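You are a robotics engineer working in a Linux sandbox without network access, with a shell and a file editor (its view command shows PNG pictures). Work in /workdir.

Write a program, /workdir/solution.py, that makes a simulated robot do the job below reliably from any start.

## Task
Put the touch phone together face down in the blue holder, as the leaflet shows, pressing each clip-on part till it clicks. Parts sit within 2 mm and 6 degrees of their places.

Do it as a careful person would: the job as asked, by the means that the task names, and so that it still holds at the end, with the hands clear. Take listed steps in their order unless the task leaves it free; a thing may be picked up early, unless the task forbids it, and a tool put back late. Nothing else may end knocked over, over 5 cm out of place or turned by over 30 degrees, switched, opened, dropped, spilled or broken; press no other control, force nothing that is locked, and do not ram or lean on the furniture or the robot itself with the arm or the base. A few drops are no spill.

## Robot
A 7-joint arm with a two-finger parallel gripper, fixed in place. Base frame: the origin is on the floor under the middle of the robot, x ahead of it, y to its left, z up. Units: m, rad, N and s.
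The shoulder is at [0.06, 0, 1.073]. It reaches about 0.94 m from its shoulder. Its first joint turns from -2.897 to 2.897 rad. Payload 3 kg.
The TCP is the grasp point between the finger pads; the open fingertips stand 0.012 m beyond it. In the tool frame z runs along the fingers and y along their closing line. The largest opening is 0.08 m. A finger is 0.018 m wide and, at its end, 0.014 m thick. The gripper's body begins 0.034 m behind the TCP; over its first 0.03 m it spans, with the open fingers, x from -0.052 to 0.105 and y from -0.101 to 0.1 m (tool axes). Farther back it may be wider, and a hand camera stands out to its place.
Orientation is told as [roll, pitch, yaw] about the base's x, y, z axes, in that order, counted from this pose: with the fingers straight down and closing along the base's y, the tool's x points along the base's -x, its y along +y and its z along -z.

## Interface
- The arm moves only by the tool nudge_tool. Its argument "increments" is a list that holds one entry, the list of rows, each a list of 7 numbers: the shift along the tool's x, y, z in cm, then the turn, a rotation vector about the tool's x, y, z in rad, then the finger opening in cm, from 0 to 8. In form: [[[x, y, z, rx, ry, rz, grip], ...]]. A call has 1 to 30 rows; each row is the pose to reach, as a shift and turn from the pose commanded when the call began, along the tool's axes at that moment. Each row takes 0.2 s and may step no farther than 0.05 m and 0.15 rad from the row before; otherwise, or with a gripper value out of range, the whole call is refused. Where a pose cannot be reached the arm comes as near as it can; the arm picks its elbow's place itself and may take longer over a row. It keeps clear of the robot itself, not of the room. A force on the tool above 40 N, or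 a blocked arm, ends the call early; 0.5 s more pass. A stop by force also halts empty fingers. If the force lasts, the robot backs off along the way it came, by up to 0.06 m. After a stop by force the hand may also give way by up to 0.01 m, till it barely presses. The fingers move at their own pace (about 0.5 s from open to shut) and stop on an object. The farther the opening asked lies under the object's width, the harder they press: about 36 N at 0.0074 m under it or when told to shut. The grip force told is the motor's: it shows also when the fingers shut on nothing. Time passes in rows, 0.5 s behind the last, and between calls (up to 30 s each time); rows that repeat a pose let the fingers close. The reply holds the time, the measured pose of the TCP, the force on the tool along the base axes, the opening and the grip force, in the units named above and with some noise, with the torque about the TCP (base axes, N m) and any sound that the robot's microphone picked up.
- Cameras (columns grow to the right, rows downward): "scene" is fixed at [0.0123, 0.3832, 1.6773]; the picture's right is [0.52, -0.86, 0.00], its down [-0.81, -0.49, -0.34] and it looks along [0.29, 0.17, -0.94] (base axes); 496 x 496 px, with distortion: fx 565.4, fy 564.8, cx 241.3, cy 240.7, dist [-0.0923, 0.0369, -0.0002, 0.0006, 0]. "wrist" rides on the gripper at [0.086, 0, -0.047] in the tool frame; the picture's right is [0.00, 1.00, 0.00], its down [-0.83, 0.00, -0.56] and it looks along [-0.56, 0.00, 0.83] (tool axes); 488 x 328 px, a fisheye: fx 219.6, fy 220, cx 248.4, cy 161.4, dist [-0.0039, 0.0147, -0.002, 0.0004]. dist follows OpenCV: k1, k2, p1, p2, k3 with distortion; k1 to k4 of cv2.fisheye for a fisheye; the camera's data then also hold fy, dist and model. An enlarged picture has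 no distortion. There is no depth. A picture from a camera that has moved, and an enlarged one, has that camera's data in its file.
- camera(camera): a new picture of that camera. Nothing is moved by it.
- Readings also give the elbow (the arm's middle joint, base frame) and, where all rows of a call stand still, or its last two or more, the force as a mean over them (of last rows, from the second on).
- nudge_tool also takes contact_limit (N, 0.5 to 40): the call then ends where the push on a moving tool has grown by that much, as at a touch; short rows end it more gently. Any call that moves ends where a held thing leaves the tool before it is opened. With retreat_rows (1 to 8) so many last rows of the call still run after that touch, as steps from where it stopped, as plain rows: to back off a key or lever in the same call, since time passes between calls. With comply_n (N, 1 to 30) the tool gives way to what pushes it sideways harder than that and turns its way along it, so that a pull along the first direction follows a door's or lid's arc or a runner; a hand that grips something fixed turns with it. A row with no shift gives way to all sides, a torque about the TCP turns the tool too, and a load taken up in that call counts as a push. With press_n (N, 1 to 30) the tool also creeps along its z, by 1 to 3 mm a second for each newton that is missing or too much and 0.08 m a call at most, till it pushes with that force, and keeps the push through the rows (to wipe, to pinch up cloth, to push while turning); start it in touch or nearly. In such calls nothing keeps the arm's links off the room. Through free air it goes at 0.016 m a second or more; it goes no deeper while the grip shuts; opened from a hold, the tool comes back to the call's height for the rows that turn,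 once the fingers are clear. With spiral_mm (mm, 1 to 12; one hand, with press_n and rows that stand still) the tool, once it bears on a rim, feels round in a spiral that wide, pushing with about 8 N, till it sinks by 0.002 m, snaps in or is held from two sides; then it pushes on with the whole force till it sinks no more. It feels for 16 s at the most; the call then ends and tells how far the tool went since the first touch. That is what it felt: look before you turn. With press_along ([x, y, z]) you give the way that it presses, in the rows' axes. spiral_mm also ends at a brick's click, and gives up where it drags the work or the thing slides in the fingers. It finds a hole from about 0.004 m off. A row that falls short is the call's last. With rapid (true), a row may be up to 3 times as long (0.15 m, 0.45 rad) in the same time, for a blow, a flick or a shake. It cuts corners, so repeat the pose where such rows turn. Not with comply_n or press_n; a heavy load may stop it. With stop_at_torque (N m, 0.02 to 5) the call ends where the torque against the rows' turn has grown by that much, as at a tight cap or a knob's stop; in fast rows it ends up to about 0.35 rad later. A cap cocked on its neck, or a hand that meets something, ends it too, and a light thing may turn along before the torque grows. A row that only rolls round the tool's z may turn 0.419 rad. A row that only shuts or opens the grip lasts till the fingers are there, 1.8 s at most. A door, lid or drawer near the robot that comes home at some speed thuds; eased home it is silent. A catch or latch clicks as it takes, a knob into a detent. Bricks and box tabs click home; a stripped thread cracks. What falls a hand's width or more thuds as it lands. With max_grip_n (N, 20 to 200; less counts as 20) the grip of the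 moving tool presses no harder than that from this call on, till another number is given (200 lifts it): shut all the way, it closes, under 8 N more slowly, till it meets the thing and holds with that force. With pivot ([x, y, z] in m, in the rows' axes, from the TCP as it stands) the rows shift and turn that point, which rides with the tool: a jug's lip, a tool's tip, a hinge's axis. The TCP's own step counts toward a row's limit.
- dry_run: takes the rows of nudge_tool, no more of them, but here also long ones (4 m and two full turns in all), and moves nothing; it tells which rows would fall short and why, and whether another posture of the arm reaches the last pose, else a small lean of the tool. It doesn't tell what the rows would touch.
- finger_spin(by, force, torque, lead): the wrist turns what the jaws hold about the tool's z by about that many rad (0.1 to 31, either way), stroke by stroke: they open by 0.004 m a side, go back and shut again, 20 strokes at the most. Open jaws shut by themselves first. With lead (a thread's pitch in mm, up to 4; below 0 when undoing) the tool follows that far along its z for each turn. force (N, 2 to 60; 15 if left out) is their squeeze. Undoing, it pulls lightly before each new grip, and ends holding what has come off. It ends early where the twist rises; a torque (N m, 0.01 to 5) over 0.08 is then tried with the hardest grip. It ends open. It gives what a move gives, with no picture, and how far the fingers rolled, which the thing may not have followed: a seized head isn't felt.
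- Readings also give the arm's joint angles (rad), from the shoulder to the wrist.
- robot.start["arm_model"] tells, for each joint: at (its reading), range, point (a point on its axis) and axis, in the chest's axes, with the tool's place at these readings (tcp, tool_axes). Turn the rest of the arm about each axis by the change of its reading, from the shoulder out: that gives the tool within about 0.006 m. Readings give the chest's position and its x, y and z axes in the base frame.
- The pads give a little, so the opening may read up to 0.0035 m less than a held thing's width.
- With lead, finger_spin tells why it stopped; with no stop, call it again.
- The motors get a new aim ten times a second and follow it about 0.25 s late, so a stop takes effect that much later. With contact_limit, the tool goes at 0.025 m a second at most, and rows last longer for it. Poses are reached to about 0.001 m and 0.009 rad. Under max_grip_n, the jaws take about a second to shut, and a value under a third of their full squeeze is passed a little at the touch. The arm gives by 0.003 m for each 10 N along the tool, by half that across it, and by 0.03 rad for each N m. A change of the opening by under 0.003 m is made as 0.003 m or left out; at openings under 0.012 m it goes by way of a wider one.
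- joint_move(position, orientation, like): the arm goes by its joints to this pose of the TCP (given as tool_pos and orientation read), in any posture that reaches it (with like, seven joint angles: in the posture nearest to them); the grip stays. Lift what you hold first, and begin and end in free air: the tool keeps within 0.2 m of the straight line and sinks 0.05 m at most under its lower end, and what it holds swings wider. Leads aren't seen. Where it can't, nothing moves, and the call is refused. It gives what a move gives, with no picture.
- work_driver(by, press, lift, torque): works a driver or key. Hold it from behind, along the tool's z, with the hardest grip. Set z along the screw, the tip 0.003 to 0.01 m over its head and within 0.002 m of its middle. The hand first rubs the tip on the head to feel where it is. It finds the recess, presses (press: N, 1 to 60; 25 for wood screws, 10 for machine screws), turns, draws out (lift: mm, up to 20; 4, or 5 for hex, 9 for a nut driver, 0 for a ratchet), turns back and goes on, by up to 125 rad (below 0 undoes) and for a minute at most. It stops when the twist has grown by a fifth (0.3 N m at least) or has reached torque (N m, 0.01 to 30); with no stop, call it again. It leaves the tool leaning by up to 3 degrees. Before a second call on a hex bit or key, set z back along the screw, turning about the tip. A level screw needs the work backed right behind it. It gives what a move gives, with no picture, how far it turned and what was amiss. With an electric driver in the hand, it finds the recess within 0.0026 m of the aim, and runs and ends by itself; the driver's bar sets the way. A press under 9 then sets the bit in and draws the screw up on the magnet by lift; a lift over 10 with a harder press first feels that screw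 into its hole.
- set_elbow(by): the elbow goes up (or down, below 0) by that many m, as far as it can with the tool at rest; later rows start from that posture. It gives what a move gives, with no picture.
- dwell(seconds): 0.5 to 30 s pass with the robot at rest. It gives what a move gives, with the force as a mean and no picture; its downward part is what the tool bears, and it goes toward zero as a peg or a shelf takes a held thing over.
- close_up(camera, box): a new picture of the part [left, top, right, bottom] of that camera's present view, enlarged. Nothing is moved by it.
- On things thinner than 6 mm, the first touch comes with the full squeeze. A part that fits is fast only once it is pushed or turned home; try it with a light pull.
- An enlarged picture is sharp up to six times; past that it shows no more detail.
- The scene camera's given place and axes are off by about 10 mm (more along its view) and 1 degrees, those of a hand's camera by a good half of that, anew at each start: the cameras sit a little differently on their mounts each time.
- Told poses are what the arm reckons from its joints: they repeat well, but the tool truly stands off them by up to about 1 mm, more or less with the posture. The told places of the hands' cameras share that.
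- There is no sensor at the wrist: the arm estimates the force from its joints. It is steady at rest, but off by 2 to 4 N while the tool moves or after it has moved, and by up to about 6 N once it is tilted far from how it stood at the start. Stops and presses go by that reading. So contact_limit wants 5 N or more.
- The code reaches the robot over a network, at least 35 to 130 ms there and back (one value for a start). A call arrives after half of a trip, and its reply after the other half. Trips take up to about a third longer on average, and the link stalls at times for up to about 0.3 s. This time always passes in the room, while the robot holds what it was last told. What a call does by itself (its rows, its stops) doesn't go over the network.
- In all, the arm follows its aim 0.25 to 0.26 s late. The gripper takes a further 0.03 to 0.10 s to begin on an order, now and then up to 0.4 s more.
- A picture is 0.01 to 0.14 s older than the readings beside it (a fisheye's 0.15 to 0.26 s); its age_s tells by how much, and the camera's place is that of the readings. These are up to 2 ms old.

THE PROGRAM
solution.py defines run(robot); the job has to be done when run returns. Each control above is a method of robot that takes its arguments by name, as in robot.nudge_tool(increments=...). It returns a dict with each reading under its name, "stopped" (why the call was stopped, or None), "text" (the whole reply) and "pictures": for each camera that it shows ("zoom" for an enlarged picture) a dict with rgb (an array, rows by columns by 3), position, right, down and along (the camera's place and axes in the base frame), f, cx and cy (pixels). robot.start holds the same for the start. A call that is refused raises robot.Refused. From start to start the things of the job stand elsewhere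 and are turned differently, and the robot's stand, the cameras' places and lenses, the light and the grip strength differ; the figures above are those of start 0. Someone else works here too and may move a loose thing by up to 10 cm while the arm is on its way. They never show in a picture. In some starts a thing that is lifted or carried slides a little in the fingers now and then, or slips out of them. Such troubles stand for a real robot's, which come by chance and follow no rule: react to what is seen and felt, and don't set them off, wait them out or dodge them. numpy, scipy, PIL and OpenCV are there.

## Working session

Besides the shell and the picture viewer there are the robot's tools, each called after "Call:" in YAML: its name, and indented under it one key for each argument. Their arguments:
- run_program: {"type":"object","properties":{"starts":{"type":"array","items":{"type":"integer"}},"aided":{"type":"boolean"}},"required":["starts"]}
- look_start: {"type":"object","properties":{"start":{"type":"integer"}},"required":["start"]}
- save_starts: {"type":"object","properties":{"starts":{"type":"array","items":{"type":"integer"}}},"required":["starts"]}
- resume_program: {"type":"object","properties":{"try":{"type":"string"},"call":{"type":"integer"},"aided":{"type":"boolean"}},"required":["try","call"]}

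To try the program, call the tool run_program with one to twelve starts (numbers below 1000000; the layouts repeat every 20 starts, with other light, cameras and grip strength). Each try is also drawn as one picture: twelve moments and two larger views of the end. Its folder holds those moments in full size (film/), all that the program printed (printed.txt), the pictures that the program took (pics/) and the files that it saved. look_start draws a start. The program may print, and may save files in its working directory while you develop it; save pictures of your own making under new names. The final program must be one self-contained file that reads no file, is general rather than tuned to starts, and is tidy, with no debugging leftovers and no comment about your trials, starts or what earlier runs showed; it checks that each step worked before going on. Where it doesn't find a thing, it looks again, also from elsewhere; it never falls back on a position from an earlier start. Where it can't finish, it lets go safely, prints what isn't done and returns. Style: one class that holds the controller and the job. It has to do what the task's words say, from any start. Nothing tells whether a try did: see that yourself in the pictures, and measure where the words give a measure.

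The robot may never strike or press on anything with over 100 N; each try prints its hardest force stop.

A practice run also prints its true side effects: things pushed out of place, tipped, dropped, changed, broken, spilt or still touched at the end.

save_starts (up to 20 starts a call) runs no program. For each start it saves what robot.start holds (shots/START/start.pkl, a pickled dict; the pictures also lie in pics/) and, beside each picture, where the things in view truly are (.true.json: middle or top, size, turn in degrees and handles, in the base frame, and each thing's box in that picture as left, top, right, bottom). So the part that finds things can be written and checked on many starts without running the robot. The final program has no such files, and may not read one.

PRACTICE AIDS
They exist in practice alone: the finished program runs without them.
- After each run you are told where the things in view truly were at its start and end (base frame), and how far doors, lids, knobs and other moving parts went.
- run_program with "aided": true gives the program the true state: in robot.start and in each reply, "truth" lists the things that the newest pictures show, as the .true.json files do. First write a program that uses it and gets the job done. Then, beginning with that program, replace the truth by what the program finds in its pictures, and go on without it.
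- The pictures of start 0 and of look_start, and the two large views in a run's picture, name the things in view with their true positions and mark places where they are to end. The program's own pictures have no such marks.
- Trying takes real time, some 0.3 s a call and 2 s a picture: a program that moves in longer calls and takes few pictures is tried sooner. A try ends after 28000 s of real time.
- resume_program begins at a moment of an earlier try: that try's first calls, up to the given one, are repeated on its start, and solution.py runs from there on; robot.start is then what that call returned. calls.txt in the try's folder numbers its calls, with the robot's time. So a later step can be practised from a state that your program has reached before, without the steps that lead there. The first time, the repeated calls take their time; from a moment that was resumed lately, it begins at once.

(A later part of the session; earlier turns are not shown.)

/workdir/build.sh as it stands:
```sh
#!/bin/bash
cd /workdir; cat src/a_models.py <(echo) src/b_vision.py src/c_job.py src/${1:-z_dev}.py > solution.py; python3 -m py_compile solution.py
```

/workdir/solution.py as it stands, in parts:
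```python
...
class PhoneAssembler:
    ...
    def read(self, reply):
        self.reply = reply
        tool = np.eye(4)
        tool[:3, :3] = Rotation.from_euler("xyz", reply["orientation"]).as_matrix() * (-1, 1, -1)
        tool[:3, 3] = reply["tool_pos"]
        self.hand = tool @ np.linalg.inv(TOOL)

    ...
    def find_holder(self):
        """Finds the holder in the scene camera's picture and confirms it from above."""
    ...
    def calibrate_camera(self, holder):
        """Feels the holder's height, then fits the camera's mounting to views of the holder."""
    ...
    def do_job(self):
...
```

```bash
cd /workdir && cat src/z_dev.py lg.py viz.py t6.py
```

```text
import pickle, time, traceback
np.set_printoptions(suppress=True, precision=2, linewidth=200)


class Spy:
    def __init__(self, robot, job):
        self.robot, self.job, self.start, self.Refused, self.calls = robot, job, robot.start, robot.Refused, 0

    def __getattr__(self, name):
        def call(**kw):
            self.calls += 1
            reply = getattr(self.robot, name)(**kw)
            self.job.heard(name, reply)
            return reply
        return call


class Dev(PhoneAssembler):
    def __init__(self, robot):
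        self.out = open("out.txt", "w")
        self.log, self.fits, self.truth, self.current = [], [], {}, None
        super().__init__(Spy(robot, self))
        self.heard("start", robot.start)

    def heard(self, name, reply):
        for t in reply.get("truth") or []:
            new = np.r_[np.array(t.get("centre", t.get("top"))) * 1000, t.get("yaw") or 0]
            old = self.truth.get(t["name"])
            if old is not None and np.abs(new - old).max() > 2.5 and not (self.current and self.current in t["name"]):
                self.note("MOVED", t["name"], old, new)
            if old is None or np.abs(new - old).max() > 2.5:
                self.truth[t["name"]] = new
        if name == "nudge_tool":
            extra = [line[:60] for line in reply["text"].split("\n") if line.startswith("heard") or (
                line.startswith("stopped") and "as much as was asked" not in line)]
            if extra:
                self.note("REPLY", extra)

    def fit_part(self, part):
        self.current = {"back cover": "cover"}.get(part.name, part.name)
        self.note("=====", part.name)
        super().fit_part(part)

    def snap(self, spot, radius):
        view = super().snap(spot, radius)
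        view.number = len(self.log)
        self.log.append(dict(view.lens, hand=self.hand, opening=self.reply["grip_width"], call=self.robot.calls,
                             rgb=cv2.imencode(".jpg", view.lens["rgb"], [cv2.IMWRITE_JPEG_QUALITY, 96,
                                              cv2.IMWRITE_JPEG_SAMPLING_FACTOR, cv2.IMWRITE_JPEG_SAMPLING_FACTOR_444])[1]))
        return view

    def note(self, *words):
        out = []
        for w in words:
            if isinstance(w, Fit):
                numbers = [e.view.number for e in w.found]
                self.fits.append((words[0], words[1] if isinstance(words[1], str) else "holder", w.place, numbers))
                w = "q=%.2f w=%.2f fit#%d v%d" % (w.quality, w.weakest, len(self.fits) - 1, numbers[0])
            elif isinstance(w, str) and "tool_pos" in w:
                w = "F%s" % self.reply["ft_force"]
            elif isinstance(w, (float, np.floating)):
                w = "%.4f" % w if abs(w) < 0.1 or words[0] == "level" else "%.2f" % w
            out.append(str(w))
        print("c%d" % self.robot.calls, *out, file=self.out, flush=True)


def run(robot):
    job = Dev(robot)
    try:
        job.do_job()
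        job.note("DONE")
    except Exception:
        job.note("FAILED", traceback.format_exc()[-600:])
        print(traceback.format_exc()[-200:])
    job.out.close()
    pickle.dump(dict(views=job.log, fits=job.fits, correction=job.correction, placed=job.placed),
                open("log.pkl", "wb"))
import pickle,sys,time,glob
exec(open('/workdir/src/a_models.py').read()+open('/workdir/src/b_vision.py').read()+open('/workdir/src/c_job.py').read()); exec(open('/workdir/viz.py').read())
np.set_printoptions(suppress=True,precision=2,linewidth=190)
class Log:
    def __init__(s,run):
        s.dir=glob.glob('/workdir/runs/%03d_*'%int(run))[0]
        s.d=pickle.load(open(s.dir+'/log.pkl','rb')); s.corr=s.d['correction']; s.fits=s.d['fits']; s.placed=s.d['placed']
    def view(s,i):
        z=dict(s.d['views'][i]); z['rgb']=cv2.imdecode(z['rgb'],1); v=View(z,s.corr); v.number=i; v.hand=z['hand']; return v
    def views(s,l): return [s.view(i) for i in l]
def residuals(D,f):
    """rows: mark, nx, ny, tilt, outward offset mm, view, px, py"""
    out=[]
    for k,e in enumerate(f.found):
        P=apply(f.place,e.points); N=D.normals[e.index]@f.place[:3,:3].T
        g=np.sum((e.view.project(P+N*MM)-e.view.project(P))*e.across,axis=1)
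        r=-e.misfit(f.place,e.view.frame)/g; s=e.view.frame[:3,3]-P
        t=np.arctan2(-np.sum(s*N,1),s[:,2])
        out.append(np.c_[D.mark[e.index],D.normals[e.index,:2],t,r,np.full(len(r),k),D.points[e.index,:2]*1000])
    return np.vstack(out)
from PIL import Image
def overlay(D,f,scale=2,which=None):
    out=[]
    for e in f.found:
        v=e.view; im=np.ascontiguousarray(np.clip(cv2.resize(v.rgb,None,fx=scale,fy=scale,interpolation=cv2.INTER_CUBIC)*1.2,0,255).astype(np.uint8))
        P=v.project(apply(f.place,D.points))
        for p,u in zip(P,e.expected):
            cv2.circle(im,tuple(int(round(((c+.5)*scale-.5)*16)) for c in p),18,(255,0,0) if u else (255,0,255),-1,cv2.LINE_AA,4)
        for p in e.pixels:
            cv2.circle(im,tuple(int(round(((c+.5)*scale-.5)*16)) for c in p),14,(0,255,0),-1,cv2.LINE_AA,4)
        out.append(im)
    return out
def sheet(ims,cols,path,scale=1):
    h=max(i.shape[0] for i in ims); w=max(i.shape[1] for i in ims)
    W=np.zeros((h*((len(ims)+cols-1)//cols),w*cols,3),np.uint8)
    for k,i in enumerate(ims): W[h*(k//cols):h*(k//cols)+i.shape[0],w*(k%cols):w*(k%cols)+i.shape[1]]=i
    if scale!=1: W=cv2.resize(W,None,fx=scale,fy=scale,interpolation=cv2.INTER_AREA)
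    Image.fromarray(W).save(path)
exec(open('lg.py').read())
G=Log(sys.argv[1]); ims=[]
for k in map(int,sys.argv[2:]):
    w,n,pl,vs=G.fits[k]; V=G.views(vs); f=Fit(pl,0,0,[find_edges(DRAWINGS[n],v,pl,.4*MM) for v in V])
    o=overlay(DRAWINGS[n],f,1)
    for i in o: cv2.putText(i,'%d %s %s'%(k,w,n),(4,16),0,.55,(255,255,0),1)
    ims+=o
sheet(ims,4 if len(ims)>9 else 3,'pics/o.png',.85 if len(ims)>9 else 1)
```

Call:
run_program:
  starts: [0,1,19,5]
  aided: true

```text
start 0: the program ran to its end; ended at 315 s after 225 calls; force stops 0; side effects: tp camera is still touched; picture: runs/009_start0/film.png
truly, at the start (base frame, m): touch panel middle [0.132, 0.695, 0.76], turned -45.0 degrees; white display module middle [0.192, 0.754, 0.757], turned -45.0 degrees; earpiece middle [0.194, 0.607, 0.757], turned -45.0 degrees; home button middle [0.228, 0.573, 0.757], turned -45.0 degrees; main board middle [0.248, 0.811, 0.757], turned -45.0 degrees; ringer middle [0.226, 0.639, 0.758], turned -45.0 degrees; coin motor middle [0.26, 0.605, 0.758], turned -45.0 degrees; shield can middle [0.262, 0.54, 0.757], turned -45.0 degrees; square camera middle [0.296, 0.506, 0.76], turned -45.0 degrees; inner frame middle [0.384, 0.443, 0.759], turned -45.0 degrees; yellow sim card middle [0.293, 0.571, 0.756], turned -45.0 degrees; memory card middle [0.327, 0.537, 0.756], turned -45.0 degrees; teal battery middle [0.443, 0.503, 0.758], turned -45.0 degrees; rose gold cover middle [0.501, 0.561, 0.759], turned -45.0 degrees; green charging lead middle [0.56, 0.298, 0.742]; red charging lead middle [0.638, 0.221, 0.742]
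truly, at the end (base frame, m): touch panel middle [0.35, 0.662, 0.762], turned -45.0 degrees; main board middle [0.35, 0.662, 0.764], turned -45.0 degrees; ringer middle [0.226, 0.639, 0.758], turned -45.0 degrees; coin motor middle [0.26, 0.605, 0.758], turned -45.0 degrees; shield can middle [0.262, 0.54, 0.757], turned -45.0 degrees; square camera middle [0.387, 0.637, 0.768], turned -45.0 degrees; inner frame middle [0.384, 0.443, 0.759], turned -45.0 degrees; yellow sim card middle [0.293, 0.571, 0.756], turned -45.0 degrees; memory card middle [0.327, 0.537, 0.756], turned -45.0 degrees; teal battery middle [0.443, 0.503, 0.758], turned -45.0 degrees; rose gold cover middle [0.501, 0.561, 0.759], turned -45.0 degrees; small parts rest middle [0.261, 0.572, 0.748], turned -45.0 degrees; frame rest middle [0.443, 0.503, 0.75], turned -45.0 degrees; leaflet middle [0.479, 0.79, 0.873], turned -45.0 degrees; panel rest middle [0.152, 0.715, 0.748], turned -45.0 degrees; red customer phone middle [0.781, 0.486, 0.795], turned -45.0 degrees
  self.press(part)
    ~~~~~~~~~~^^^^^^
  File "solution.py", line 836, in press
    raise Trouble(f"the {part.name} was not felt in its seat")
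<run_path>.Trouble: the camera was not felt in its seat

start 1: the program ran to its end; ended at 602 s after 399 calls; force stops 0; side effects: tp memory is still touched; picture: runs/009_start1/film.png
truly, at the start (base frame, m): touch panel middle [0.585, 0.348, 0.76], turned -90.0 degrees; white display module middle [0.669, 0.348, 0.757], turned -90.0 degrees; earpiece middle [0.554, 0.234, 0.757], turned -89.0 degrees; home button middle [0.554, 0.186, 0.757], turned -89.0 degrees; main board middle [0.749, 0.348, 0.757], turned -90.0 degrees; ringer middle [0.598, 0.234, 0.758], turned -89.0 degrees; shield can middle [0.555, 0.138, 0.757], turned -89.0 degrees; square camera middle [0.556, 0.09, 0.76], turned -89.0 degrees; inner frame middle [0.567, -0.038, 0.759], turned -89.0 degrees; yellow sim card middle [0.599, 0.138, 0.756], turned -89.0 degrees; memory card middle [0.6, 0.09, 0.756], turned -89.0 degrees; teal battery middle [0.651, -0.038, 0.758], turned -89.0 degrees; rose gold cover middle [0.733, -0.037, 0.759], turned -89.0 degrees; green charging lead middle [0.607, -0.235, 0.742]; red charging lead middle [0.607, -0.345, 0.742]; green wide plug middle [0.696, -0.209, 0.744], turned -90.0 degrees
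truly, at the end (base frame, m): touch panel middle [0.716, 0.17, 0.762], turned -90.0 degrees; main board middle [0.716, 0.169, 0.764], turned -90.0 degrees; ringer middle [0.716, 0.216, 0.769], turned -90.0 degrees; coin motor middle [0.703, 0.126, 0.768], turned -80.0 degrees; square camera middle [0.724, 0.125, 0.767], turned -90.0 degrees; inner frame middle [0.716, 0.17, 0.766], turned -90.0 degrees; yellow sim card middle [0.599, 0.138, 0.756], turned -89.0 degrees; memory card middle [0.732, 0.146, 0.769], turned -90.0 degrees; rose gold cover middle [0.733, -0.037, 0.759], turned -89.0 degrees; small parts rest middle [0.577, 0.162, 0.748], turned -89.0 degrees; leaflet middle [0.9, 0.154, 0.873], turned -90.0 degrees; frame rest middle [0.651, -0.038, 0.75], turned -89.0 degrees; panel rest middle [0.648, 0.348, 0.748], turned -90.0 degrees; green wide plug middle [0.696, -0.209, 0.744], turned -90.0 degrees; green charging lead middle [0.607, -0.235, 0.742]; green small plug middle [0.697, -0.261, 0.743], turned -90.0 degrees
f.press(part)
    ~~~~~~~~~~^^^^^^
  File "solution.py", line 836, in press
    raise Trouble(f"the {part.name} was not felt in its seat")
<run_path>.Trouble: the memory card was not felt in its seat

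start 19: the program ran to its end; ended at 21 s after 6 calls; force stops 0; side effects: none; picture: runs/009_start19/film.png
truly, at the start (base frame, m): touch panel middle [0.225, 0.718, 0.76], turned -45.0 degrees; white display module middle [0.284, 0.777, 0.757], turned -45.0 degrees; earpiece middle [0.301, 0.643, 0.757], turned -45.0 degrees; home button middle [0.334, 0.609, 0.757], turned -45.0 degrees; main board middle [0.341, 0.834, 0.757], turned -45.0 degrees; ringer middle [0.332, 0.674, 0.758], turned -45.0 degrees; shield can middle [0.368, 0.575, 0.757], turned -45.0 degrees; square camera middle [0.402, 0.541, 0.76], turned -45.0 degrees; inner frame middle [0.482, 0.452, 0.759], turned -48.0 degrees; yellow sim card middle [0.4, 0.606, 0.756], turned -45.0 degrees; memory card middle [0.433, 0.572, 0.756], turned -45.0 degrees; teal battery middle [0.544, 0.508, 0.758], turned -48.0 degrees; rose gold cover middle [0.605, 0.562, 0.759], turned -48.0 degrees; small parts rest middle [0.367, 0.607, 0.748], turned -45.0 degrees
truly, at the end (base frame, m): touch panel middle [0.225, 0.718, 0.76], turned -45.0 degrees; white display module middle [0.284, 0.777, 0.757], turned -45.0 degrees; earpiece middle [0.301, 0.643, 0.757], turned -45.0 degrees; home button middle [0.334, 0.609, 0.757], turned -45.0 degrees; main board middle [0.341, 0.834, 0.757], turned -45.0 degrees; ringer middle [0.332, 0.674, 0.758], turned -45.0 degrees; coin motor middle [0.366, 0.64, 0.758], turned -45.0 degrees; shield can middle [0.368, 0.575, 0.757], turned -45.0 degrees; square camera middle [0.402, 0.541, 0.76], turned -45.0 degrees; inner frame middle [0.482, 0.452, 0.759], turned -48.0 degrees; yellow sim card middle [0.4, 0.606, 0.756], turned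 -45.0 degrees; memory card middle [0.433, 0.572, 0.756], turned -45.0 degrees; teal battery middle [0.544, 0.508, 0.758], turned -48.0 degrees; rose gold cover middle [0.605, 0.562, 0.759], turned -48.0 degrees; small parts rest middle [0.367, 0.607, 0.748], turned -45.0 degrees; leaflet middle [0.585, 0.826, 0.873], turned -45.0 degrees

    ~~~~~~~~~~~~~~~~~~~~~^^^^^^^^^^^^^^^^^^^^
  File "solution.py", line 669, in calibrate_camera
    raise Trouble("the holder's top was not felt")
<run_path>.Trouble: the holder's top was not felt

start 5: the program ran to its end; ended at 317 s after 212 calls; force stops 0; side effects: none; picture: runs/009_start5/film.png
truly, at the start (base frame, m): touch panel middle [0.026, 0.73, 0.76], turned -45.0 degrees; white display module middle [0.086, 0.79, 0.757], turned -45.0 degrees; earpiece middle [0.088, 0.643, 0.757], turned -45.0 degrees; home button middle [0.122, 0.609, 0.757], turned -45.0 degrees; main board middle [0.142, 0.846, 0.757], turned -45.0 degrees; ringer middle [0.12, 0.674, 0.758], turned -45.0 degrees; coin motor middle [0.153, 0.64, 0.758], turned -45.0 degrees; shield can middle [0.156, 0.575, 0.757], turned -45.0 degrees; square camera middle [0.19, 0.541, 0.76], turned -45.0 degrees; inner frame middle [0.278, 0.465, 0.759], turned -43.0 degrees; yellow sim card middle [0.187, 0.606, 0.756], turned -45.0 degrees; memory card middle [0.221, 0.572, 0.756], turned -45.0 degrees; teal battery middle [0.335, 0.527, 0.758], turned -43.0 degrees; rose gold cover middle [0.391, 0.587, 0.759], turned -43.0 degrees; small parts rest middle [0.155, 0.607, 0.748], turned -45.0 degrees; frame rest middle [0.335, 0.527, 0.75], turned -43.0 degrees
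truly, at the end (base frame, m): touch panel middle [0.084, 0.722, 0.76], turned -47.0 degrees; white display module middle [0.085, 0.79, 0.757], turned -45.0 degrees; earpiece middle [0.088, 0.643, 0.757], turned -45.0 degrees; home button middle [0.122, 0.609, 0.757], turned -45.0 degrees; main board middle [0.142, 0.846, 0.757], turned -45.0 degrees; ringer middle [0.121, 0.672, 0.758], turned -44.0 degrees; coin motor middle [0.153, 0.64, 0.758], turned -45.0 degrees; shield can middle [0.156, 0.575, 0.757], turned -45.0 degrees; square camera middle [0.19, 0.541, 0.76], turned -45.0 degrees; inner frame middle [0.278, 0.465, 0.759], turned -43.0 degrees; yellow sim card middle [0.187, 0.606, 0.756], turned -45.0 degrees; memory card middle [0.221, 0.572, 0.756], turned -45.0 degrees; teal battery middle [0.335, 0.527, 0.758], turned -43.0 degrees; rose gold cover middle [0.391, 0.587, 0.759], turned -43.0 degrees; small parts rest middle [0.155, 0.607, 0.748], turned -45.0 degrees; panel rest middle [0.086, 0.79, 0.748], turned -45.0 degrees
~~~~~~~~~^^^^^^
  File "solution.py", line 874, in fit_part
    raise Trouble(f"the {part.name} could not be brought to its seat")
<run_path>.Trouble: the touch panel could not be brought to its seat
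```

```bash
cd /workdir && ls runs/009_start0 && for s in 19 5; do echo "--- $s"; cut -c1-200 runs/009_start$s/out.txt | head -70; done
```

```text
calls.txt
film
film.png
log.pkl
out.txt
pics
printed.txt
solution.py
--- 19
c2 holder 0.53 [0.46 0.7  0.75] -45.99
c6 FAILED Traceback (most recent call last):
  File "solution.py", line 963, in run
    job.do_job()
    ~~~~~~~~~~^^
  File "solution.py", line 886, in do_job
    self.calibrate_camera(self.find_holder())
    ~~~~~~~~~~~~~~~~~~~~~^^^^^^^^^^^^^^^^^^^^
  File "solution.py", line 669, in calibrate_camera
    raise Trouble("the holder's top was not felt")
<run_path>.Trouble: the holder's top was not felt

--- 5
c2 holder 0.61 [0.25 0.69 0.75] -44.00
c4 level 0.7590 [-0.7, -0.6, -0.7]
c25 calibrated [ 4.8   5.45 -3.96 -4.58 -0.44  6.59] q=0.87 w=0.83 fit#0 v1
c25 ===== touch panel
c29 base holder [-0.04  0.07 -0.11 -0.31  0.03  0.38] q=1.00 w=1.00 fit#1 v11
c41 candidates touch panel 0.81[-178.5 -131.    -2.    -0. ] 0.55[ 188. -140.   -2.  100.] 0.48[  67.   -153.5    -2.    -66.67]
c47 match touch panel 0.79 [ 0.43  0.03 -0.21 -0.29  1.5  -1.08] q=0.94 w=0.91 fit#2 v19
c49 settle [-0.24  0.34 -0.19  0.    1.   -5.44]
c50 gripped touch panel 0.0572 17.40 [-0.3, 0.4, 0.1] [ 0.25 -0.33 -0.51]
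c53 held touch panel 0.0572 0.64 [ 0.19  0.06  0.   -0.11  2.87  5.09] q=0.80 w=0.62 fit#3 v22
c54 REPLY ['stopped in row 6: the held thing left the tool; the commande']
c54 TROUBLE the arm was stopped on its way: stopped in row 6: the held thing left the tool; the commanded pose is now the measured one
c66 candidates touch panel 0.68[-133.5   -95.5    -2.    -33.33] 0.55[ 188. -140.   -2.  100.] 0.47[  67.   -153.5    -2.    -33.33]
c72 match touch panel 0.67 [ 1.49 -0.48 -0.29 -0.15 -0.44 28.56] q=0.44 w=0.35 fit#4 v29
c84 candidates touch panel 0.67[-133.5   -95.5    -2.    -33.33] 0.56[ 188.  -138.5   -2.   100. ] 0.47[  68.5  -155.     -2.    -66.67]
c90 match touch panel 0.65 [ 1.26 -0.61 -0.9   0.06  1.34 29.3 ] q=0.43 w=0.32 fit#5 v38
c96 match touch panel 0.50 [ -0.48  -1.92   0.85  -0.07   1.13 -59.33] q=0.50 w=0.04 fit#6 v41
c102 match touch panel 0.32 [ 5.01  3.25 -1.6   0.22 -0.16 64.39] q=0.10 w=0.06 fit#7 v44
c114 candidates touch panel 0.75[-129.   -90.5  -16.   -75.7] 0.58[  191.    -135.5    -16.   -3103.74] 0.58[ -44.    -96.5   -16.   3103.74]
c120 match touch panel 0.68 [-2.41 -6.76  9.29 -0.14  4.78 66.7 ] q=0.38 w=0.31 fit#8 v53
c127 match touch panel 0.46 [-2.88  4.91 14.68 -0.22  0.39  2.51] q=0.42 w=0.15 fit#9 v56
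c133 match touch panel 0.54 [-3.56  2.1   6.01 -0.09  0.31 18.73] q=0.21 w=0.07 fit#10 v59
c133 TROUBLE the touch panel was not found
c145 candidates touch panel 0.67[-133.5   -95.5    -2.    -33.33] 0.56[ 188.  -138.5   -2.   100. ] 0.46[  67.   -153.5    -2.    -33.33]
c151 match touch panel 0.66 [ 1.48 -0.56 -0.43  0.12 -0.74 29.23] q=0.44 w=0.33 fit#11 v68
c163 candidates touch panel 0.66[-133.5   -95.5    -2.    -33.33] 0.56[ 188. -140.   -2.  100.] 0.47[  67.   -153.5    -2.    -33.33]
c169 match touch panel 0.66 [ 1.34 -0.78 -1.55  0.09 -0.52 29.84] q=0.40 w=0.28 fit#12 v77
c175 match touch panel 0.49 [ -0.34  -0.26   0.79  -0.06   0.74 -59.3 ] q=0.48 w=0.04 fit#13 v80
c181 match touch panel 0.32 [ 6.1   5.05 -1.86 -0.09 -0.   29.01] q=0.13 w=0.10 fit#14 v83
c193 candidates touch panel 0.75[-129.   -90.5  -16.   -75.7] 0.60[  189.5   -135.5    -16.   -3103.74] 0.58[ -44.    -96.5   -16.   3103.74]
c199 match touch panel 0.67 [-2.21 -6.48  9.65  0.13  4.72 65.94] q=0.37 w=0.31 fit#15 v92
c206 match touch panel 0.46 [-4.25  5.   14.59 -0.35  1.07  2.74] q=0.42 w=0.15 fit#16 v95
c212 match touch panel 0.55 [-4.53  1.82  4.5   0.18 -1.12 29.96] q=0.24 w=0.09 fit#17 v98
c212 TROUBLE the touch panel was not found
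c212 FAILED Traceback (most recent call last):
  File "solution.py", line 963, in run
    job.do_job()
    ~~~~~~~~~~^^
  File "solution.py", line 888, in do_job
    self.fit_part(part)
    ~~~~~~~~~~~~~^^^^^^
  File "solution.py", line 935, in fit_part
    super().fit_part(part)
    ~~~~~~~~~~~~~~~~^^^^^^
  File "solution.py", line 874, in fit_part
    raise Trouble(f"the {part.name} could not be brought to its seat")
<run_path>.Trouble: the touch panel could not be brought to its seat
```

```bash
cd /workdir && for s in 0 1; do echo "--- $s"; grep -v -e settle -e candidates runs/009_start$s/out.txt | cut -c1-170 | head -120; done
```

```text
--- 0
c2 holder 0.56 [0.36 0.67 0.75] -45.00
c4 level 0.7582 [0.9, 0.6, 1.8]
c11 drift [ 0.14  0.28 -0.45 -1.94  1.39  0.49]
c15 drift [ 0.31  0.58 -0.09 -0.04  0.86  0.32]
c29 calibrated [  2.37  -4.63  -9.13  -0.84  -2.66 -13.94] q=0.79 w=0.66 fit#0 v1
c29 ===== touch panel
c33 base holder [-0.1  -0.16  0.2  -0.2   0.12 -0.34] q=1.00 w=1.00 fit#1 v11
c51 match touch panel 0.79 [-0.55 -1.4   0.13 -1.34 -0.2  -0.48] q=0.94 w=0.89 fit#2 v19
c55 gripped touch panel 0.0563 17.60 [1.6, 1.3, 1.6] [-0.2  -0.46 -0.97]
c58 held touch panel 0.0563 0.66 [ 0.1   0.18 -0.11 -3.35  4.46 -1.27] q=0.83 w=0.66 fit#3 v22
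c60 held touch panel 0.0563 0.61 [-0.08 -0.12  0.05 -0.79 -1.26  0.6 ] q=0.75 w=0.66 fit#4 v23
c62 lowered touch panel False [-0.41  0.48  0.37 -0.14  3.21  1.26] 0.37 [1.0, 1.3, 2.2]
c70 match touch panel 0.77 [-0.32  0.01 -0.02 -2.42  0.78 -0.38] q=0.98 w=0.96 fit#5 v24
c70 ===== display module
c74 base touch panel [ 0.04 -0.13  0.23  0.01 -0.13  0.16] q=0.99 w=0.98 fit#6 v27
c78 match display module 0.82 [ 0.61  0.28  0.3   0.58 -4.7  -1.01] q=0.95 w=0.90 fit#7 v29
c81 gripped display module 0.0490 17.70 [1.2, -0.1, 0.7] [ 0.1  -0.21 -0.6 ]
c84 held display module 0.0490 0.73 [ 0.13 -0.3   0.01 -2.75 -3.75 -2.  ] q=0.93 w=0.89 fit#8 v31
c86 held display module 0.0490 0.73 [-0.09  0.21 -0.12 -1.39  1.18  1.7 ] q=1.00 w=1.00 fit#9 v32
c90 lowered display module False [ 0.25 -0.63  2.79 -2.15 -2.56 -0.15] -0.10 [1.9, 0.7, -0.3]
c96 match display module 0.82 [-0.01 -0.43  0.4  -0.27  3.29 -0.14] q=0.89 w=0.63 fit#10 v33
c96 ===== home button
c100 base touch panel [ 0.03  0.05 -0.01  0.3   0.1  -0.05] q=0.54 w=0.01 fit#11 v35
c104 match home button 0.75 [-0.03  0.28 -0.59 -0.34 -0.04  3.87] q=0.90 w=0.84 fit#12 v37
c108 gripped home button 0.0070 25.30 [0.1, 1.7, 0.2] [ 0.26  0.03 -0.89]
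c111 held home button 0.0070 0.37 [ 0.09  1.24  0.03 -9.26  0.06 -0.  ] q=1.00 w=1.00 fit#13 v39
c113 held home button 0.0070 0.45 [-0.15 -0.73 -0.02  0.99  0.32 -0.92] q=1.00 w=1.00 fit#14 v40
c118 lowered home button False [ 0.03 -0.19  5.53  3.62  0.72 -0.93] 0.20 [-0.4, 0.0, 1.2]
c124 match home button 0.67 [  0.16  -0.62   0.36 -26.49 -14.27   2.79] q=0.79 w=0.63 fit#15 v41
c124 ===== earpiece
c128 base touch panel [-0.04  0.12  0.06 -0.03  0.06  0.1 ] q=0.50 w=0.01 fit#16 v43
c132 match earpiece 0.90 [-0.2   0.89  0.16 -0.17  0.   -0.38] q=1.00 w=1.00 fit#17 v45
c135 gripped earpiece 0.0050 21.80 [0.7, 0.4, 0.0] [ 0.36  0.2  -0.74]
c138 held earpiece 0.0050 0.74 [-0.1   0.11  0.01 -4.18 -0.09 -0.01] q=1.00 w=1.00 fit#18 v47
c140 held earpiece 0.0050 0.69 [ 0.16 -0.29  0.    1.49  0.24 -0.72] q=1.00 w=1.00 fit#19 v48
c142 lowered earpiece False [ 0.28  0.18  5.06 -0.15  2.32  1.16] -0.40 [1.1, 0.8, 0.0]
c148 match earpiece 0.85 [  0.24  -0.43  -0.14  -7.06 -17.44  40.23] q=0.96 w=0.93 fit#20 v49
c148 ===== main board
c152 base touch panel [ 0.29 -0.14  0.19  0.01  0.34 -0.19] q=0.47 w=0.01 fit#21 v51
c152 pull 0.0560
c157 stand 0.0358 F[1.0, 0.2, 2.1]
c158 MOVED panel rest [192. 754. 748. -45.] [152. 715. 748. -45.]
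c158 slid F[0.8, -0.8, -0.5]
c166 match main board 0.78 [ 0.76  0.77  0.07  0.23 -2.36 -1.44] q=0.97 w=0.94 fit#22 v54
c169 gripped main board 0.0493 16.80 [1.6, 0.1, -0.5] [-0.13  0.05  0.77]
c172 held main board 0.0493 0.68 [ 0.26 -0.07 -0.08 -2.93 -2.54  1.69] q=0.95 w=0.85 fit#23 v57
c174 held main board 0.0493 0.70 [-0.04  0.32  0.26 -0.29 -2.83 -2.36] q=0.92 w=0.64 fit#24 v58
c177 lowered main board False [ 0.26  0.26  1.85  0.79  1.63 -0.4 ] 0.40 [0.7, 0.5, -0.4]
c185 match main board 0.81 [ 0.01 -0.14  0.   -0.79 -3.04  0.69] q=0.94 w=0.92 fit#25 v59
c185 ===== camera
c189 base main board [ 0.1   0.05  0.11 -0.01 -0.29 -0.43] q=0.92 w=0.86 fit#26 v62
c205 match camera 0.75 [ 0.11  0.78  0.58 -0.08  0.21  0.23] q=0.96 w=0.92 fit#27 v70
c208 gripped camera 0.0078 26.70 [-0.7, 1.0, 0.3] [ 0.32  0.18 -1.72]
c211 held camera 0.0078 0.36 [ 0.32 -0.25 -0.01  0.31  4.83  0.01] q=0.90 w=0.64 fit#28 v72
c213 held camera 0.0078 0.42 [-0.32  0.28  0.01 -0.25  1.92  0.37] q=0.88 w=0.54 fit#29 v73
c217 lowered camera False [ 0.24 -0.06  0.19  0.09 -4.25  2.4 ] 0.19 [-0.4, 1.6, 1.7]
c223 match camera 0.66 [-0.02 -0.3   1.59 -2.07  3.29  8.16] q=0.93 w=0.87 fit#30 v74
c225 FAILED Traceback (most recent call last):
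  File "solution.py", line 963, in run
    job.do_job()
    ~~~~~~~~~~^^
  File "solution.py", line 888, in do_job
    self.fit_part(part)
    ~~~~~~~~~~~~~^^^^^^
  File "solution.py", line 935, in fit_part
    super().fit_part(part)
    ~~~~~~~~~~~~~~~~^^^^^^
  File "solution.py", line 879, in fit_part
    self.press(part)
    ~~~~~~~~~~^^^^^^
  File "solution.py", line 836, in press
    raise Trouble(f"the {part.name} was not felt in its seat")
<run_path>.Trouble: the camera was not felt in its seat

--- 1
c2 holder 0.54 [0.72 0.17 0.76] -89.00
c5 level 0.7583 [1.5, -1.3, 1.3]
c26 calibrated [ 2.13 -2.83 -0.62  8.48 -4.29  3.67] q=0.80 w=0.73 fit#0 v1
c26 ===== touch panel
c30 base holder [-0.1   0.04 -0.01 -0.29  0.31 -0.25] q=1.00 w=1.00 fit#1 v11
c48 match touch panel 0.76 [-0.47 -0.02  0.08 -0.95  4.31  0.03] q=0.90 w=0.86 fit#2 v19
c52 gripped touch panel 0.0563 18.60 [0.9, -2.5, -0.2] [-0.23  0.01 -0.42]
c55 held touch panel 0.0563 0.63 [-0.01  0.15 -0.33 -0.94  2.43 -1.82] q=0.81 w=0.63 fit#3 v22
c57 held touch panel 0.0563 0.59 [-0.15 -0.26 -0.08 -1.09 -0.69  1.88] q=0.77 w=0.67 fit#4 v23
c60 lowered touch panel False [-0.23  0.3   0.17 -0.03 -0.26  2.03] 0.17 [1.1, -2.3, 1.3]
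c68 match touch panel 0.73 [-0.12  0.14  0.02 -1.61 -1.13  1.23] q=0.96 w=0.91 fit#5 v24
c68 ===== display module
c72 base touch panel [-0.04  0.1  -0.03 -0.05  0.31 -0.27] q=0.97 w=0.94 fit#6 v27
c76 match display module 0.83 [ 0.72  0.57  0.25  0.51 -4.43 -0.29] q=0.96 w=0.95 fit#7 v29
c79 gripped display module 0.0491 17.70 [1.6, -1.4, 1.8] [ 0.02 -0.04 -0.65]
c82 held display module 0.0491 0.73 [-0.05 -0.05 -0.05 -5.05 -0.08  1.1 ] q=0.95 w=0.92 fit#8 v31
c84 held display module 0.0491 0.72 [-0.07 -0.12  0.03 -1.78 -3.32  0.7 ] q=0.99 w=0.98 fit#9 v32
c88 lowered display module False [ 0.5   0.02  3.24  2.19  3.58 -2.24] 0.30 [1.0, -2.1, 0.5]
c94 match display module 0.80 [ 0.29  0.23  0.05 -0.41 -9.35 -3.23] q=0.91 w=0.91 fit#10 v33
c94 ===== home button
c98 base touch panel [-0.1  -0.1  -0.01 -0.07  0.34  0.79] q=0.58 w=0.01 fit#11 v35
c102 match home button 0.78 [-0.33  0.41 -0.45 -0.39 -0.02 11.07] q=0.87 w=0.77 fit#12 v37
c105 gripped home button 0.0068 25.50 [0.9, -1.5, 1.3] [ 0.19 -0.14 -1.15]
c108 held home button 0.0068 0.39 [-0.22  0.85  0.01 -9.46 -0.1  -0.03] q=1.00 w=1.00 fit#13 v39
c110 held home button 0.0068 0.43 [ 0.12  0.02  0.   -1.16 -0.2   0.61] q=1.00 w=1.00 fit#14 v40
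c113 lowered home button False [-0.04  0.06  5.78 -1.64  5.38 -4.41] 0.70 [1.2, -1.4, -0.1]
c119 match home button 0.74 [  0.38  -0.22  -0.19 -10.56  -4.25   1.94] q=1.00 w=1.00 fit#15 v41
c119 ===== earpiece
c123 base touch panel [ 0.01  0.04  0.09  0.08  0.08 -0.74] q=0.58 w=0.01 fit#16 v43
c127 match earpiece 0.88 [-0.15  0.16  0.31 -0.25  0.   12.47] q=1.00 w=1.00 fit#17 v45
c130 gripped earpiece 0.0050 19.80 [0.8, -1.8, 0.6] [ 0.35 -0.13 -1.19]
c133 held earpiece 0.0050 0.70 [-0.19 -0.5  -0.02 -5.37 -0.1  -0.32] q=1.00 w=1.00 fit#18 v47
c135 held earpiece 0.0050 0.69 [ 0.    0.2   0.01 -3.09  0.07 -0.44] q=1.00 w=1.00 fit#19 v48
c139 lowered earpiece False [ 0.33  0.1   4.69  0.02 -3.46  0.98] -0.30 [0.3, -0.4, 0.6]
c145 match earpiece 0.87 [  0.43   0.33  -0.06 -14.05 -10.95   3.89] q=0.89 w=0.80 fit#20 v49
c145 ===== main board
c149 base touch panel [ 0.14  0.11  0.08 -0.02  0.16 -0.19] q=0.45 w=0.01 fit#21 v51
c149 pull 0.0215
c154 stand 0.0356 F[0.4, -1.3, 0.4]
c155 MOVED panel rest [669. 348. 748. -90.] [648. 348. 748. -90.]
c155 slid F[0.9, -2.4, -0.3]
c163 match main board 0.79 [ 1.01 -0.25  0.04  0.75 -1.53 -1.88] q=0.97 w=0.90 fit#22 v54
c166 gripped main board 0.0493 18.40 [0.7, -1.9, 0.3] [0.16 0.12 0.94]
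c169 held main board 0.0493 0.69 [ 0.06 -0.09 -0.23 -3.07  3.33 -0.37] q=0.96 w=0.80 fit#23 v57
c171 held main board 0.0493 0.69 [-0.06  0.08  0.    0.67 -2.83 -0.46] q=0.91 w=0.80 fit#24 v58
c177 lowered main board False [ 0.13  0.16  1.22  2.61 -2.48  2.31] 0.0001 [0.6, -1.8, 0.3]
c185 match main board 0.77 [ 0.32  0.01  0.09  3.72 -3.11  2.86] q=0.90 w=0.83 fit#25 v59
c185 ===== camera
c189 base main board [-0.17  0.04 -0.07  0.04 -0.53 -0.46] q=0.86 w=0.71 fit#26 v62
c205 match camera 0.75 [ 0.91  0.53  0.57 -0.05  0.01 11.65] q=0.97 w=0.94 fit#27 v70
c209 gripped camera 0.0079 28.60 [1.4, -1.8, 0.7] [ 0.05 -0.02 -1.73]
c212 held camera 0.0079 0.35 [ 0.28 -0.3  -0.    0.49  5.48  0.42] q=0.94 w=0.79 fit#28 v72
c214 held camera 0.0079 0.36 [ 0.15 -0.05 -0.    0.18  4.44  0.18] q=0.88 w=0.54 fit#29 v73
c218 lowered camera False [ 0.06 -0.34  0.16 -2.35 -2.07 -1.66] 0.16 [1.3, -2.0, 2.2]
c224 match camera 0.65 [-0.51 -0.11  1.41  3.65  4.95  3.31] q=0.95 w=0.90 fit#30 v74
c226 touch camera 1.00 [0.9, -2.1, 1.7]
c227 press camera 0.80 [1.3, -1.5, 4.2] False
c228 press camera 0.50 [0.1, -1.2, 9.4] False
c229 REPLY ['heard: snap']
c229 press camera -0.40 [-4.2, -1.2, 13.8] True
c230 ===== shield can
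c234 base main board [ 0.09 -0.05  0.02  0.19 -0.49  2.65] q=0.92 w=0.90 fit#31 v76
c238 match shield can 0.86 [-0.03  0.04 -0.04 -0.04 -1.05 12.73] q=1.00 w=1.00 fit#32 v78
c241 gripped shield can 0.0171 18.50 [0.8, -2.4, 1.3] [ 0.14  0.36 -0.33]
c244 held shield can 0.0171 0.75 [ 0.23  0.02 -0.03  0.16 -3.49 -0.76] q=1.00 w=1.00 fit#33 v80
c246 held shield can 0.0171 0.65 [ 0.17 -0.57 -0.02  0.07  0.42 -0.81] q=0.91 w=0.56 fit#34 v81
c248 lowered shield can False [ 0.11 -0.05  0.31 -1.78 -1.08  2.52] 0.31 [1.0, -2.1, -0.1]
c254 match shield can 0.86 [-0.54  0.4   0.92 -1.35  0.01  2.95] q=0.93 w=0.84 fit#35 v82
c256 touch shield can 0.50 [0.5, -2.2, 2.5]
c257 press shield can 0.40 [0.5, -2.0, 5.0] False
c258 press shield can 0.1000 [-0.7, -1.6, 10.3] False
c259 press shield can -0.10 [-1.5, -2.6, 15.6] False
c260 press shield can -0.40 [-2.8, -2.3, 20.9] False
c261 REPLY ['heard: snap']
c261 press shield can -1.40 [-5.7, -1.5, 23.7] True
c262 ===== inner frame
c266 base touch panel [ 0.69 -0.38  0.14  0.05  0.26 -0.96] q=0.54 w=0.14 fit#36 v84
c272 match inner frame 0.78 [-0.26  0.28  0.07 -0.51  0.55  8.84] q=0.94 w=0.73 fit#37 v86
c275 gripped inner frame 0.0563 18.70 [1.6, -1.6, 0.1] [ 0.02 -0.   -0.23]
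c278 held inner frame 0.0563 0.56 [-0.43 -0.02 -0.17 -1.32  2.68 -1.5 ] q=0.80 w=0.70 fit#38 v89
c280 held inner frame 0.0563 0.70 [ 0.06 -0.02 -0.04 -0.43  1.22  0.46] q=0.86 w=0.52 fit#39 v90
c286 lowered inner frame False [ 0.14 -0.42  0.36  0.29  0.91  7.06] 0.36 [0.6, -1.4, 0.6]
c294 match inner frame 0.81 [ 0.06 -0.56  1.47 -0.61  1.08  6.27] q=0.97 w=0.67 fit#40 v91
c296 touch inner frame 0.90 [1.1, -1.4, 1.4]
c297 press inner frame 0.70 [2.4, -1.9, 3.9] False
c298 press inner frame 0.40 [-0.1, -2.2, 9.2] False
c299 press inner frame 0.20 [-2.0, -2.8, 15.9] False
c300 REPLY ['heard: snap']
c300 press inner frame -0.70 [-3.5, -2.0, 20.1] True
c301 ===== coin motor
c305 base inner frame [-0.11  0.77 -0.05 -0.08  0.17  0.52] q=0.97 w=0.72 fit#41 v94
c309 match coin motor 0.66 [  0.2   -0.75   1.93  -0.02   0.03 150.07] q=0.48 w=0.07 fit#42 v96
c325 match coin motor 0.67 [ -0.25  -0.5    1.41  -0.16   0.03 150.13] q=0.58 w=0.03 fit#43 v104
c329 match coin motor 0.85 [   0.01    0.19    0.17   -0.13    0.   -149.99] q=1.00 w=1.00 fit#44 v106
c332 gripped coin motor 0.0086 26.90 [0.2, -2.6, 0.5] [ 0.23  0.2  -1.23]
c335 held coin motor 0.0086 0.69 [-0.1  -0.28 -0.02 -0.82 -0.31  0.  ] q=1.00 w=1.00 fit#45 v108
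c337 held coin motor 0.0086 0.63 [-0.02 -0.24 -0.02 -1.68 -0.22  0.  ] q=0.94 w=0.75 fit#46 v109
c339 lowered coin motor False [ 0.17 -0.4   1.72 -1.47  0.5   4.11] -0.0000 [-0.1, -1.7, 0.9]
c345 match coin motor 0.77 [ -0.38  -0.18  -0.03 -10.19  -2.53   0.19] q=1.00 w=1.00 fit#47 v110
c345 ===== ringer
c349 base inner frame [ 0.11  0.07  0.11  0.09 -0.22 -0.77] q=0.95 w=0.44 fit#48 v112
c353 match ringer 0.85 [ -1.42   0.41   0.17  -0.27  -0.03 -87.22] q=0.99 w=0.99 fit#49 v114
c356 gripped ringer 0.0092 19.40 [1.0, -2.4, 1.1] [-0.19 -0.1  -1.43]
c359 held ringer 0.0092 0.42 [-0.19  0.01 -0.02 -4.92  0.22 -3.78] q=0.58 w=0.51 fit#50 v116
c361 held ringer 0.0092 0.61 [ 0.04 -0.73 -0.02  2.46  0.1  -0.76] q=0.67 w=0.62 fit#51 v117
c364 lowered ringer False [ 0.26  0.01  0.83 -4.32 -0.46  0.33] 0.20 [0.4, -1.9, -0.2]
c370 match ringer 0.83 [ -0.02   0.15  -0.07  -5.64 -17.19   2.16] q=0.99 w=0.98 fit#52 v118
c370 ===== memory card
c374 base inner frame [ 0.24 -0.08  0.23 -0.05  0.04  0.43] q=0.96 w=0.48 fit#53 v120
c378 match memory card 0.78 [  0.59   0.58  -0.7    0.05   0.24 -89.15] q=0.99 w=0.98 fit#54 v122
c381 gripped memory card 0.0101 20.20 [1.6, -2.3, 0.2] [ 0.11 -0.14  0.9 ]
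c384 held memory card 0.0101 0.41 [ 0.13 -0.16 -0.01 -0.06 -0.2   0.65] q=0.74 w=0.43 fit#55 v124
c386 held memory card 0.0101 0.50 [-0.9  -0.13  0.03 -0.27  1.01  0.12] q=1.00 w=1.00 fit#56 v125
c391 lowered memory card False [ 0.4   0.16  1.62 -0.33 -0.18 -2.58] 0.60 [1.9, -1.7, 0.1]
c397 match memory card 0.67 [ 0.44 -0.01  1.55 11.71 63.63  3.29] q=0.93 w=0.90 fit#57 v126
c399 REPLY ['heard: snap']
c399 FAILED Traceback (most recent call last):
  File "solution.py", line 963, in run
    job.do_job()
    ~~~~~~~~~~^^
```

```bash
cd /workdir && cut -c1-400 runs/009_start19/calls.txt; tail -5 runs/009_start0/calls.txt | cut -c1-400; cat runs/009_start19/printed.txt | cut -c1-300 | head -20; tail -4 runs/009_start1/calls.txt | cut -c1-400
```

```text
1 6.2 s nudge_tool
2 6.2 s close_up
3 10.6 s nudge_tool
4 16.3 s nudge_tool
5 20.0 s nudge_tool
6 21.4 s nudge_tool
221 308.1 s close_up
222 309.6 s nudge_tool
223 309.7 s close_up
224 311.3 s nudge_tool
225 315.3 s nudge_tool

    ~~~~~~~~~~~~~~~~~~~~~^^^^^^^^^^^^^^^^^^^^
  File "solution.py", line 669, in calibrate_camera
    raise Trouble("the holder's top was not felt")
<run_path>.Trouble: the holder's top was not felt

396 596.0 s nudge_tool
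397 596.1 s close_up
398 597.9 s nudge_tool
399 602.0 s nudge_tool
```

View /workdir/runs/009_start19/film.png

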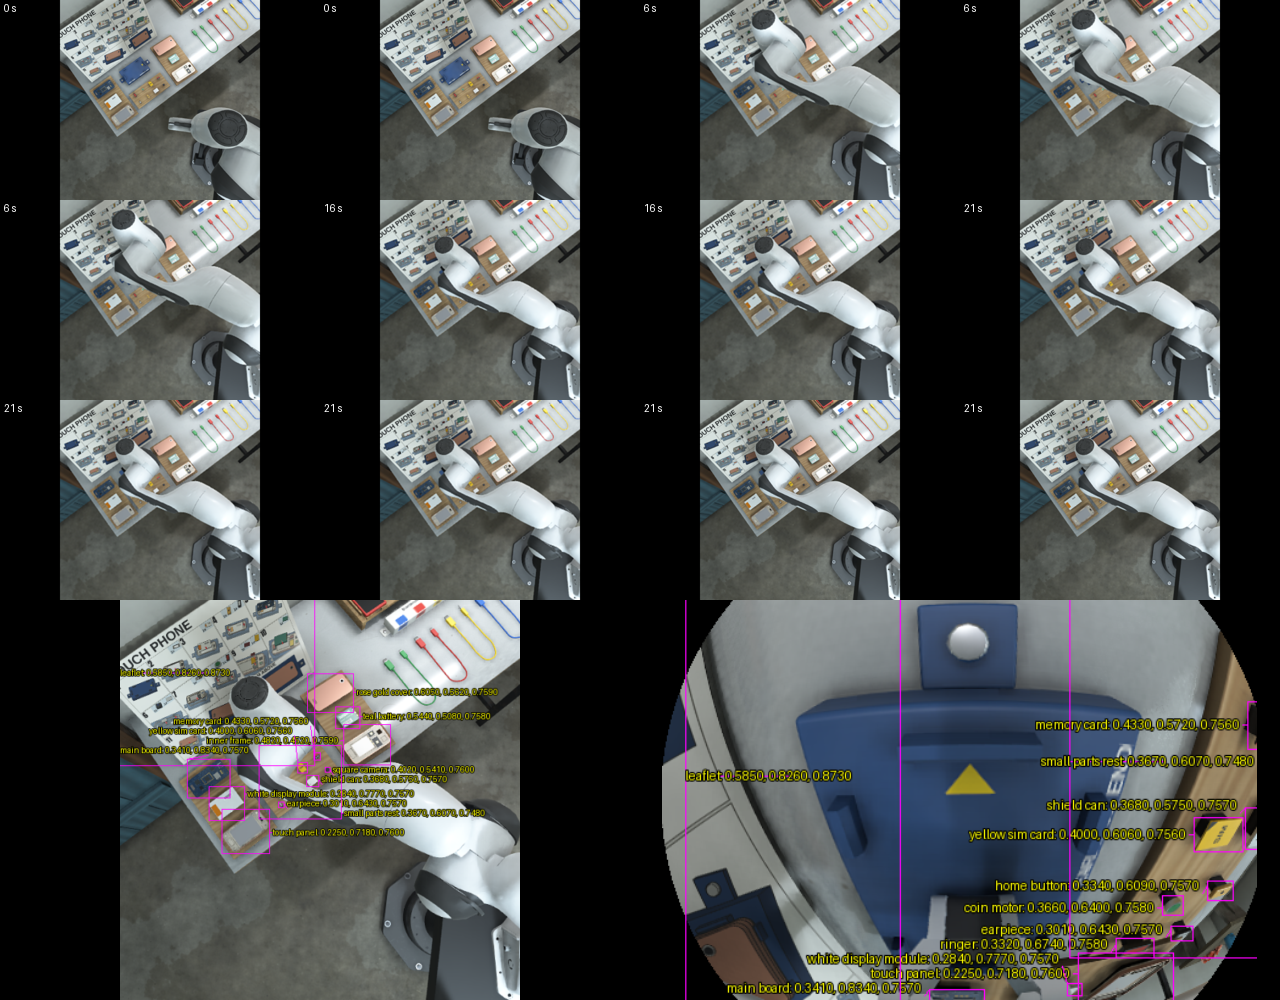

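```bash
cd /workdir && python3 - <<'E'
import re
s=open('src/z_dev.py').read()
s=s.replace('''            reply = getattr(self.robot, name)(**kw)
''','''            reply = getattr(self.robot, name)(**kw)
            if name != "close_up":
                rows = kw.get("increments", [[[]]])[0]
                print("c%d" % self.calls, name, len(rows), np.round(rows[-1], 3), {k: v for k, v in kw.items() if k != "increments"},
                      "STOP=", reply.get("stopped"), "|", " | ".join(l for l in reply["text"].split("\\n") if not l.startswith(("chest", "elbow", "truth")))[:900], file=self.job.replies, flush=True)
''')
s=s.replace('''        self.out = open("out.txt", "w")
''','''        self.out, self.replies = open("out.txt", "w"), open("replies.txt", "w")
''')
open('src/z_dev.py','w').write(s)
E
./build.sh && sed -i 's/^    try:\n        job.do_job()//' solution.py && cat > src/x_feel.py <<'E'
E
cat src/z_dev.py > src/x_feel.py; python3 - <<'E'
s=open('/workdir/src/x_feel.py').read()
s=s.replace("job.do_job()","job.calibrate_camera(job.find_holder())")
open('/workdir/src/x_feel.py','w').write(s)
E
cd /workdir; ./build.sh x_feel
```

```text
(no output)
```

Call:
run_program:
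  starts: [19]

```text
start 19: the program ran to its end; ended at 21 s after 6 calls; force stops 0; side effects: none; picture: runs/010_start19/film.png
truly, at the start (base frame, m): touch panel middle [0.225, 0.718, 0.76], turned -45.0 degrees; white display module middle [0.284, 0.777, 0.757], turned -45.0 degrees; earpiece middle [0.301, 0.643, 0.757], turned -45.0 degrees; home button middle [0.334, 0.609, 0.757], turned -45.0 degrees; main board middle [0.341, 0.834, 0.757], turned -45.0 degrees; ringer middle [0.332, 0.674, 0.758], turned -45.0 degrees; shield can middle [0.368, 0.575, 0.757], turned -45.0 degrees; square camera middle [0.402, 0.541, 0.76], turned -45.0 degrees; inner frame middle [0.482, 0.452, 0.759], turned -48.0 degrees; yellow sim card middle [0.4, 0.606, 0.756], turned -45.0 degrees; memory card middle [0.433, 0.572, 0.756], turned -45.0 degrees; teal battery middle [0.544, 0.508, 0.758], turned -48.0 degrees; rose gold cover middle [0.605, 0.562, 0.759], turned -48.0 degrees; small parts rest middle [0.367, 0.607, 0.748], turned -45.0 degrees
truly, at the end (base frame, m): touch panel middle [0.225, 0.718, 0.76], turned -45.0 degrees; white display module middle [0.284, 0.777, 0.757], turned -45.0 degrees; earpiece middle [0.301, 0.643, 0.757], turned -45.0 degrees; home button middle [0.334, 0.609, 0.757], turned -45.0 degrees; main board middle [0.341, 0.834, 0.757], turned -45.0 degrees; ringer middle [0.332, 0.674, 0.758], turned -45.0 degrees; coin motor middle [0.366, 0.64, 0.758], turned -45.0 degrees; shield can middle [0.368, 0.575, 0.757], turned -45.0 degrees; square camera middle [0.402, 0.541, 0.76], turned -45.0 degrees; inner frame middle [0.482, 0.452, 0.759], turned -48.0 degrees; yellow sim card middle [0.4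, 0.606, 0.756], turned -45.0 degrees; memory card middle [0.433, 0.572, 0.756], turned -45.0 degrees; teal battery middle [0.544, 0.508, 0.758], turned -48.0 degrees; rose gold cover middle [0.605, 0.562, 0.759], turned -48.0 degrees; small parts rest middle [0.367, 0.607, 0.748], turned -45.0 degrees; leaflet middle [0.585, 0.826, 0.873], turned -45.0 degrees
))
    ~~~~~~~~~~~~~~~~~~~~^^^^^^^^^^^^^^^^^^^
  File "solution.py", line 669, in calibrate_camera
    raise Trouble("the holder's top was not felt")
<run_path>.Trouble: the holder's top was not felt
```

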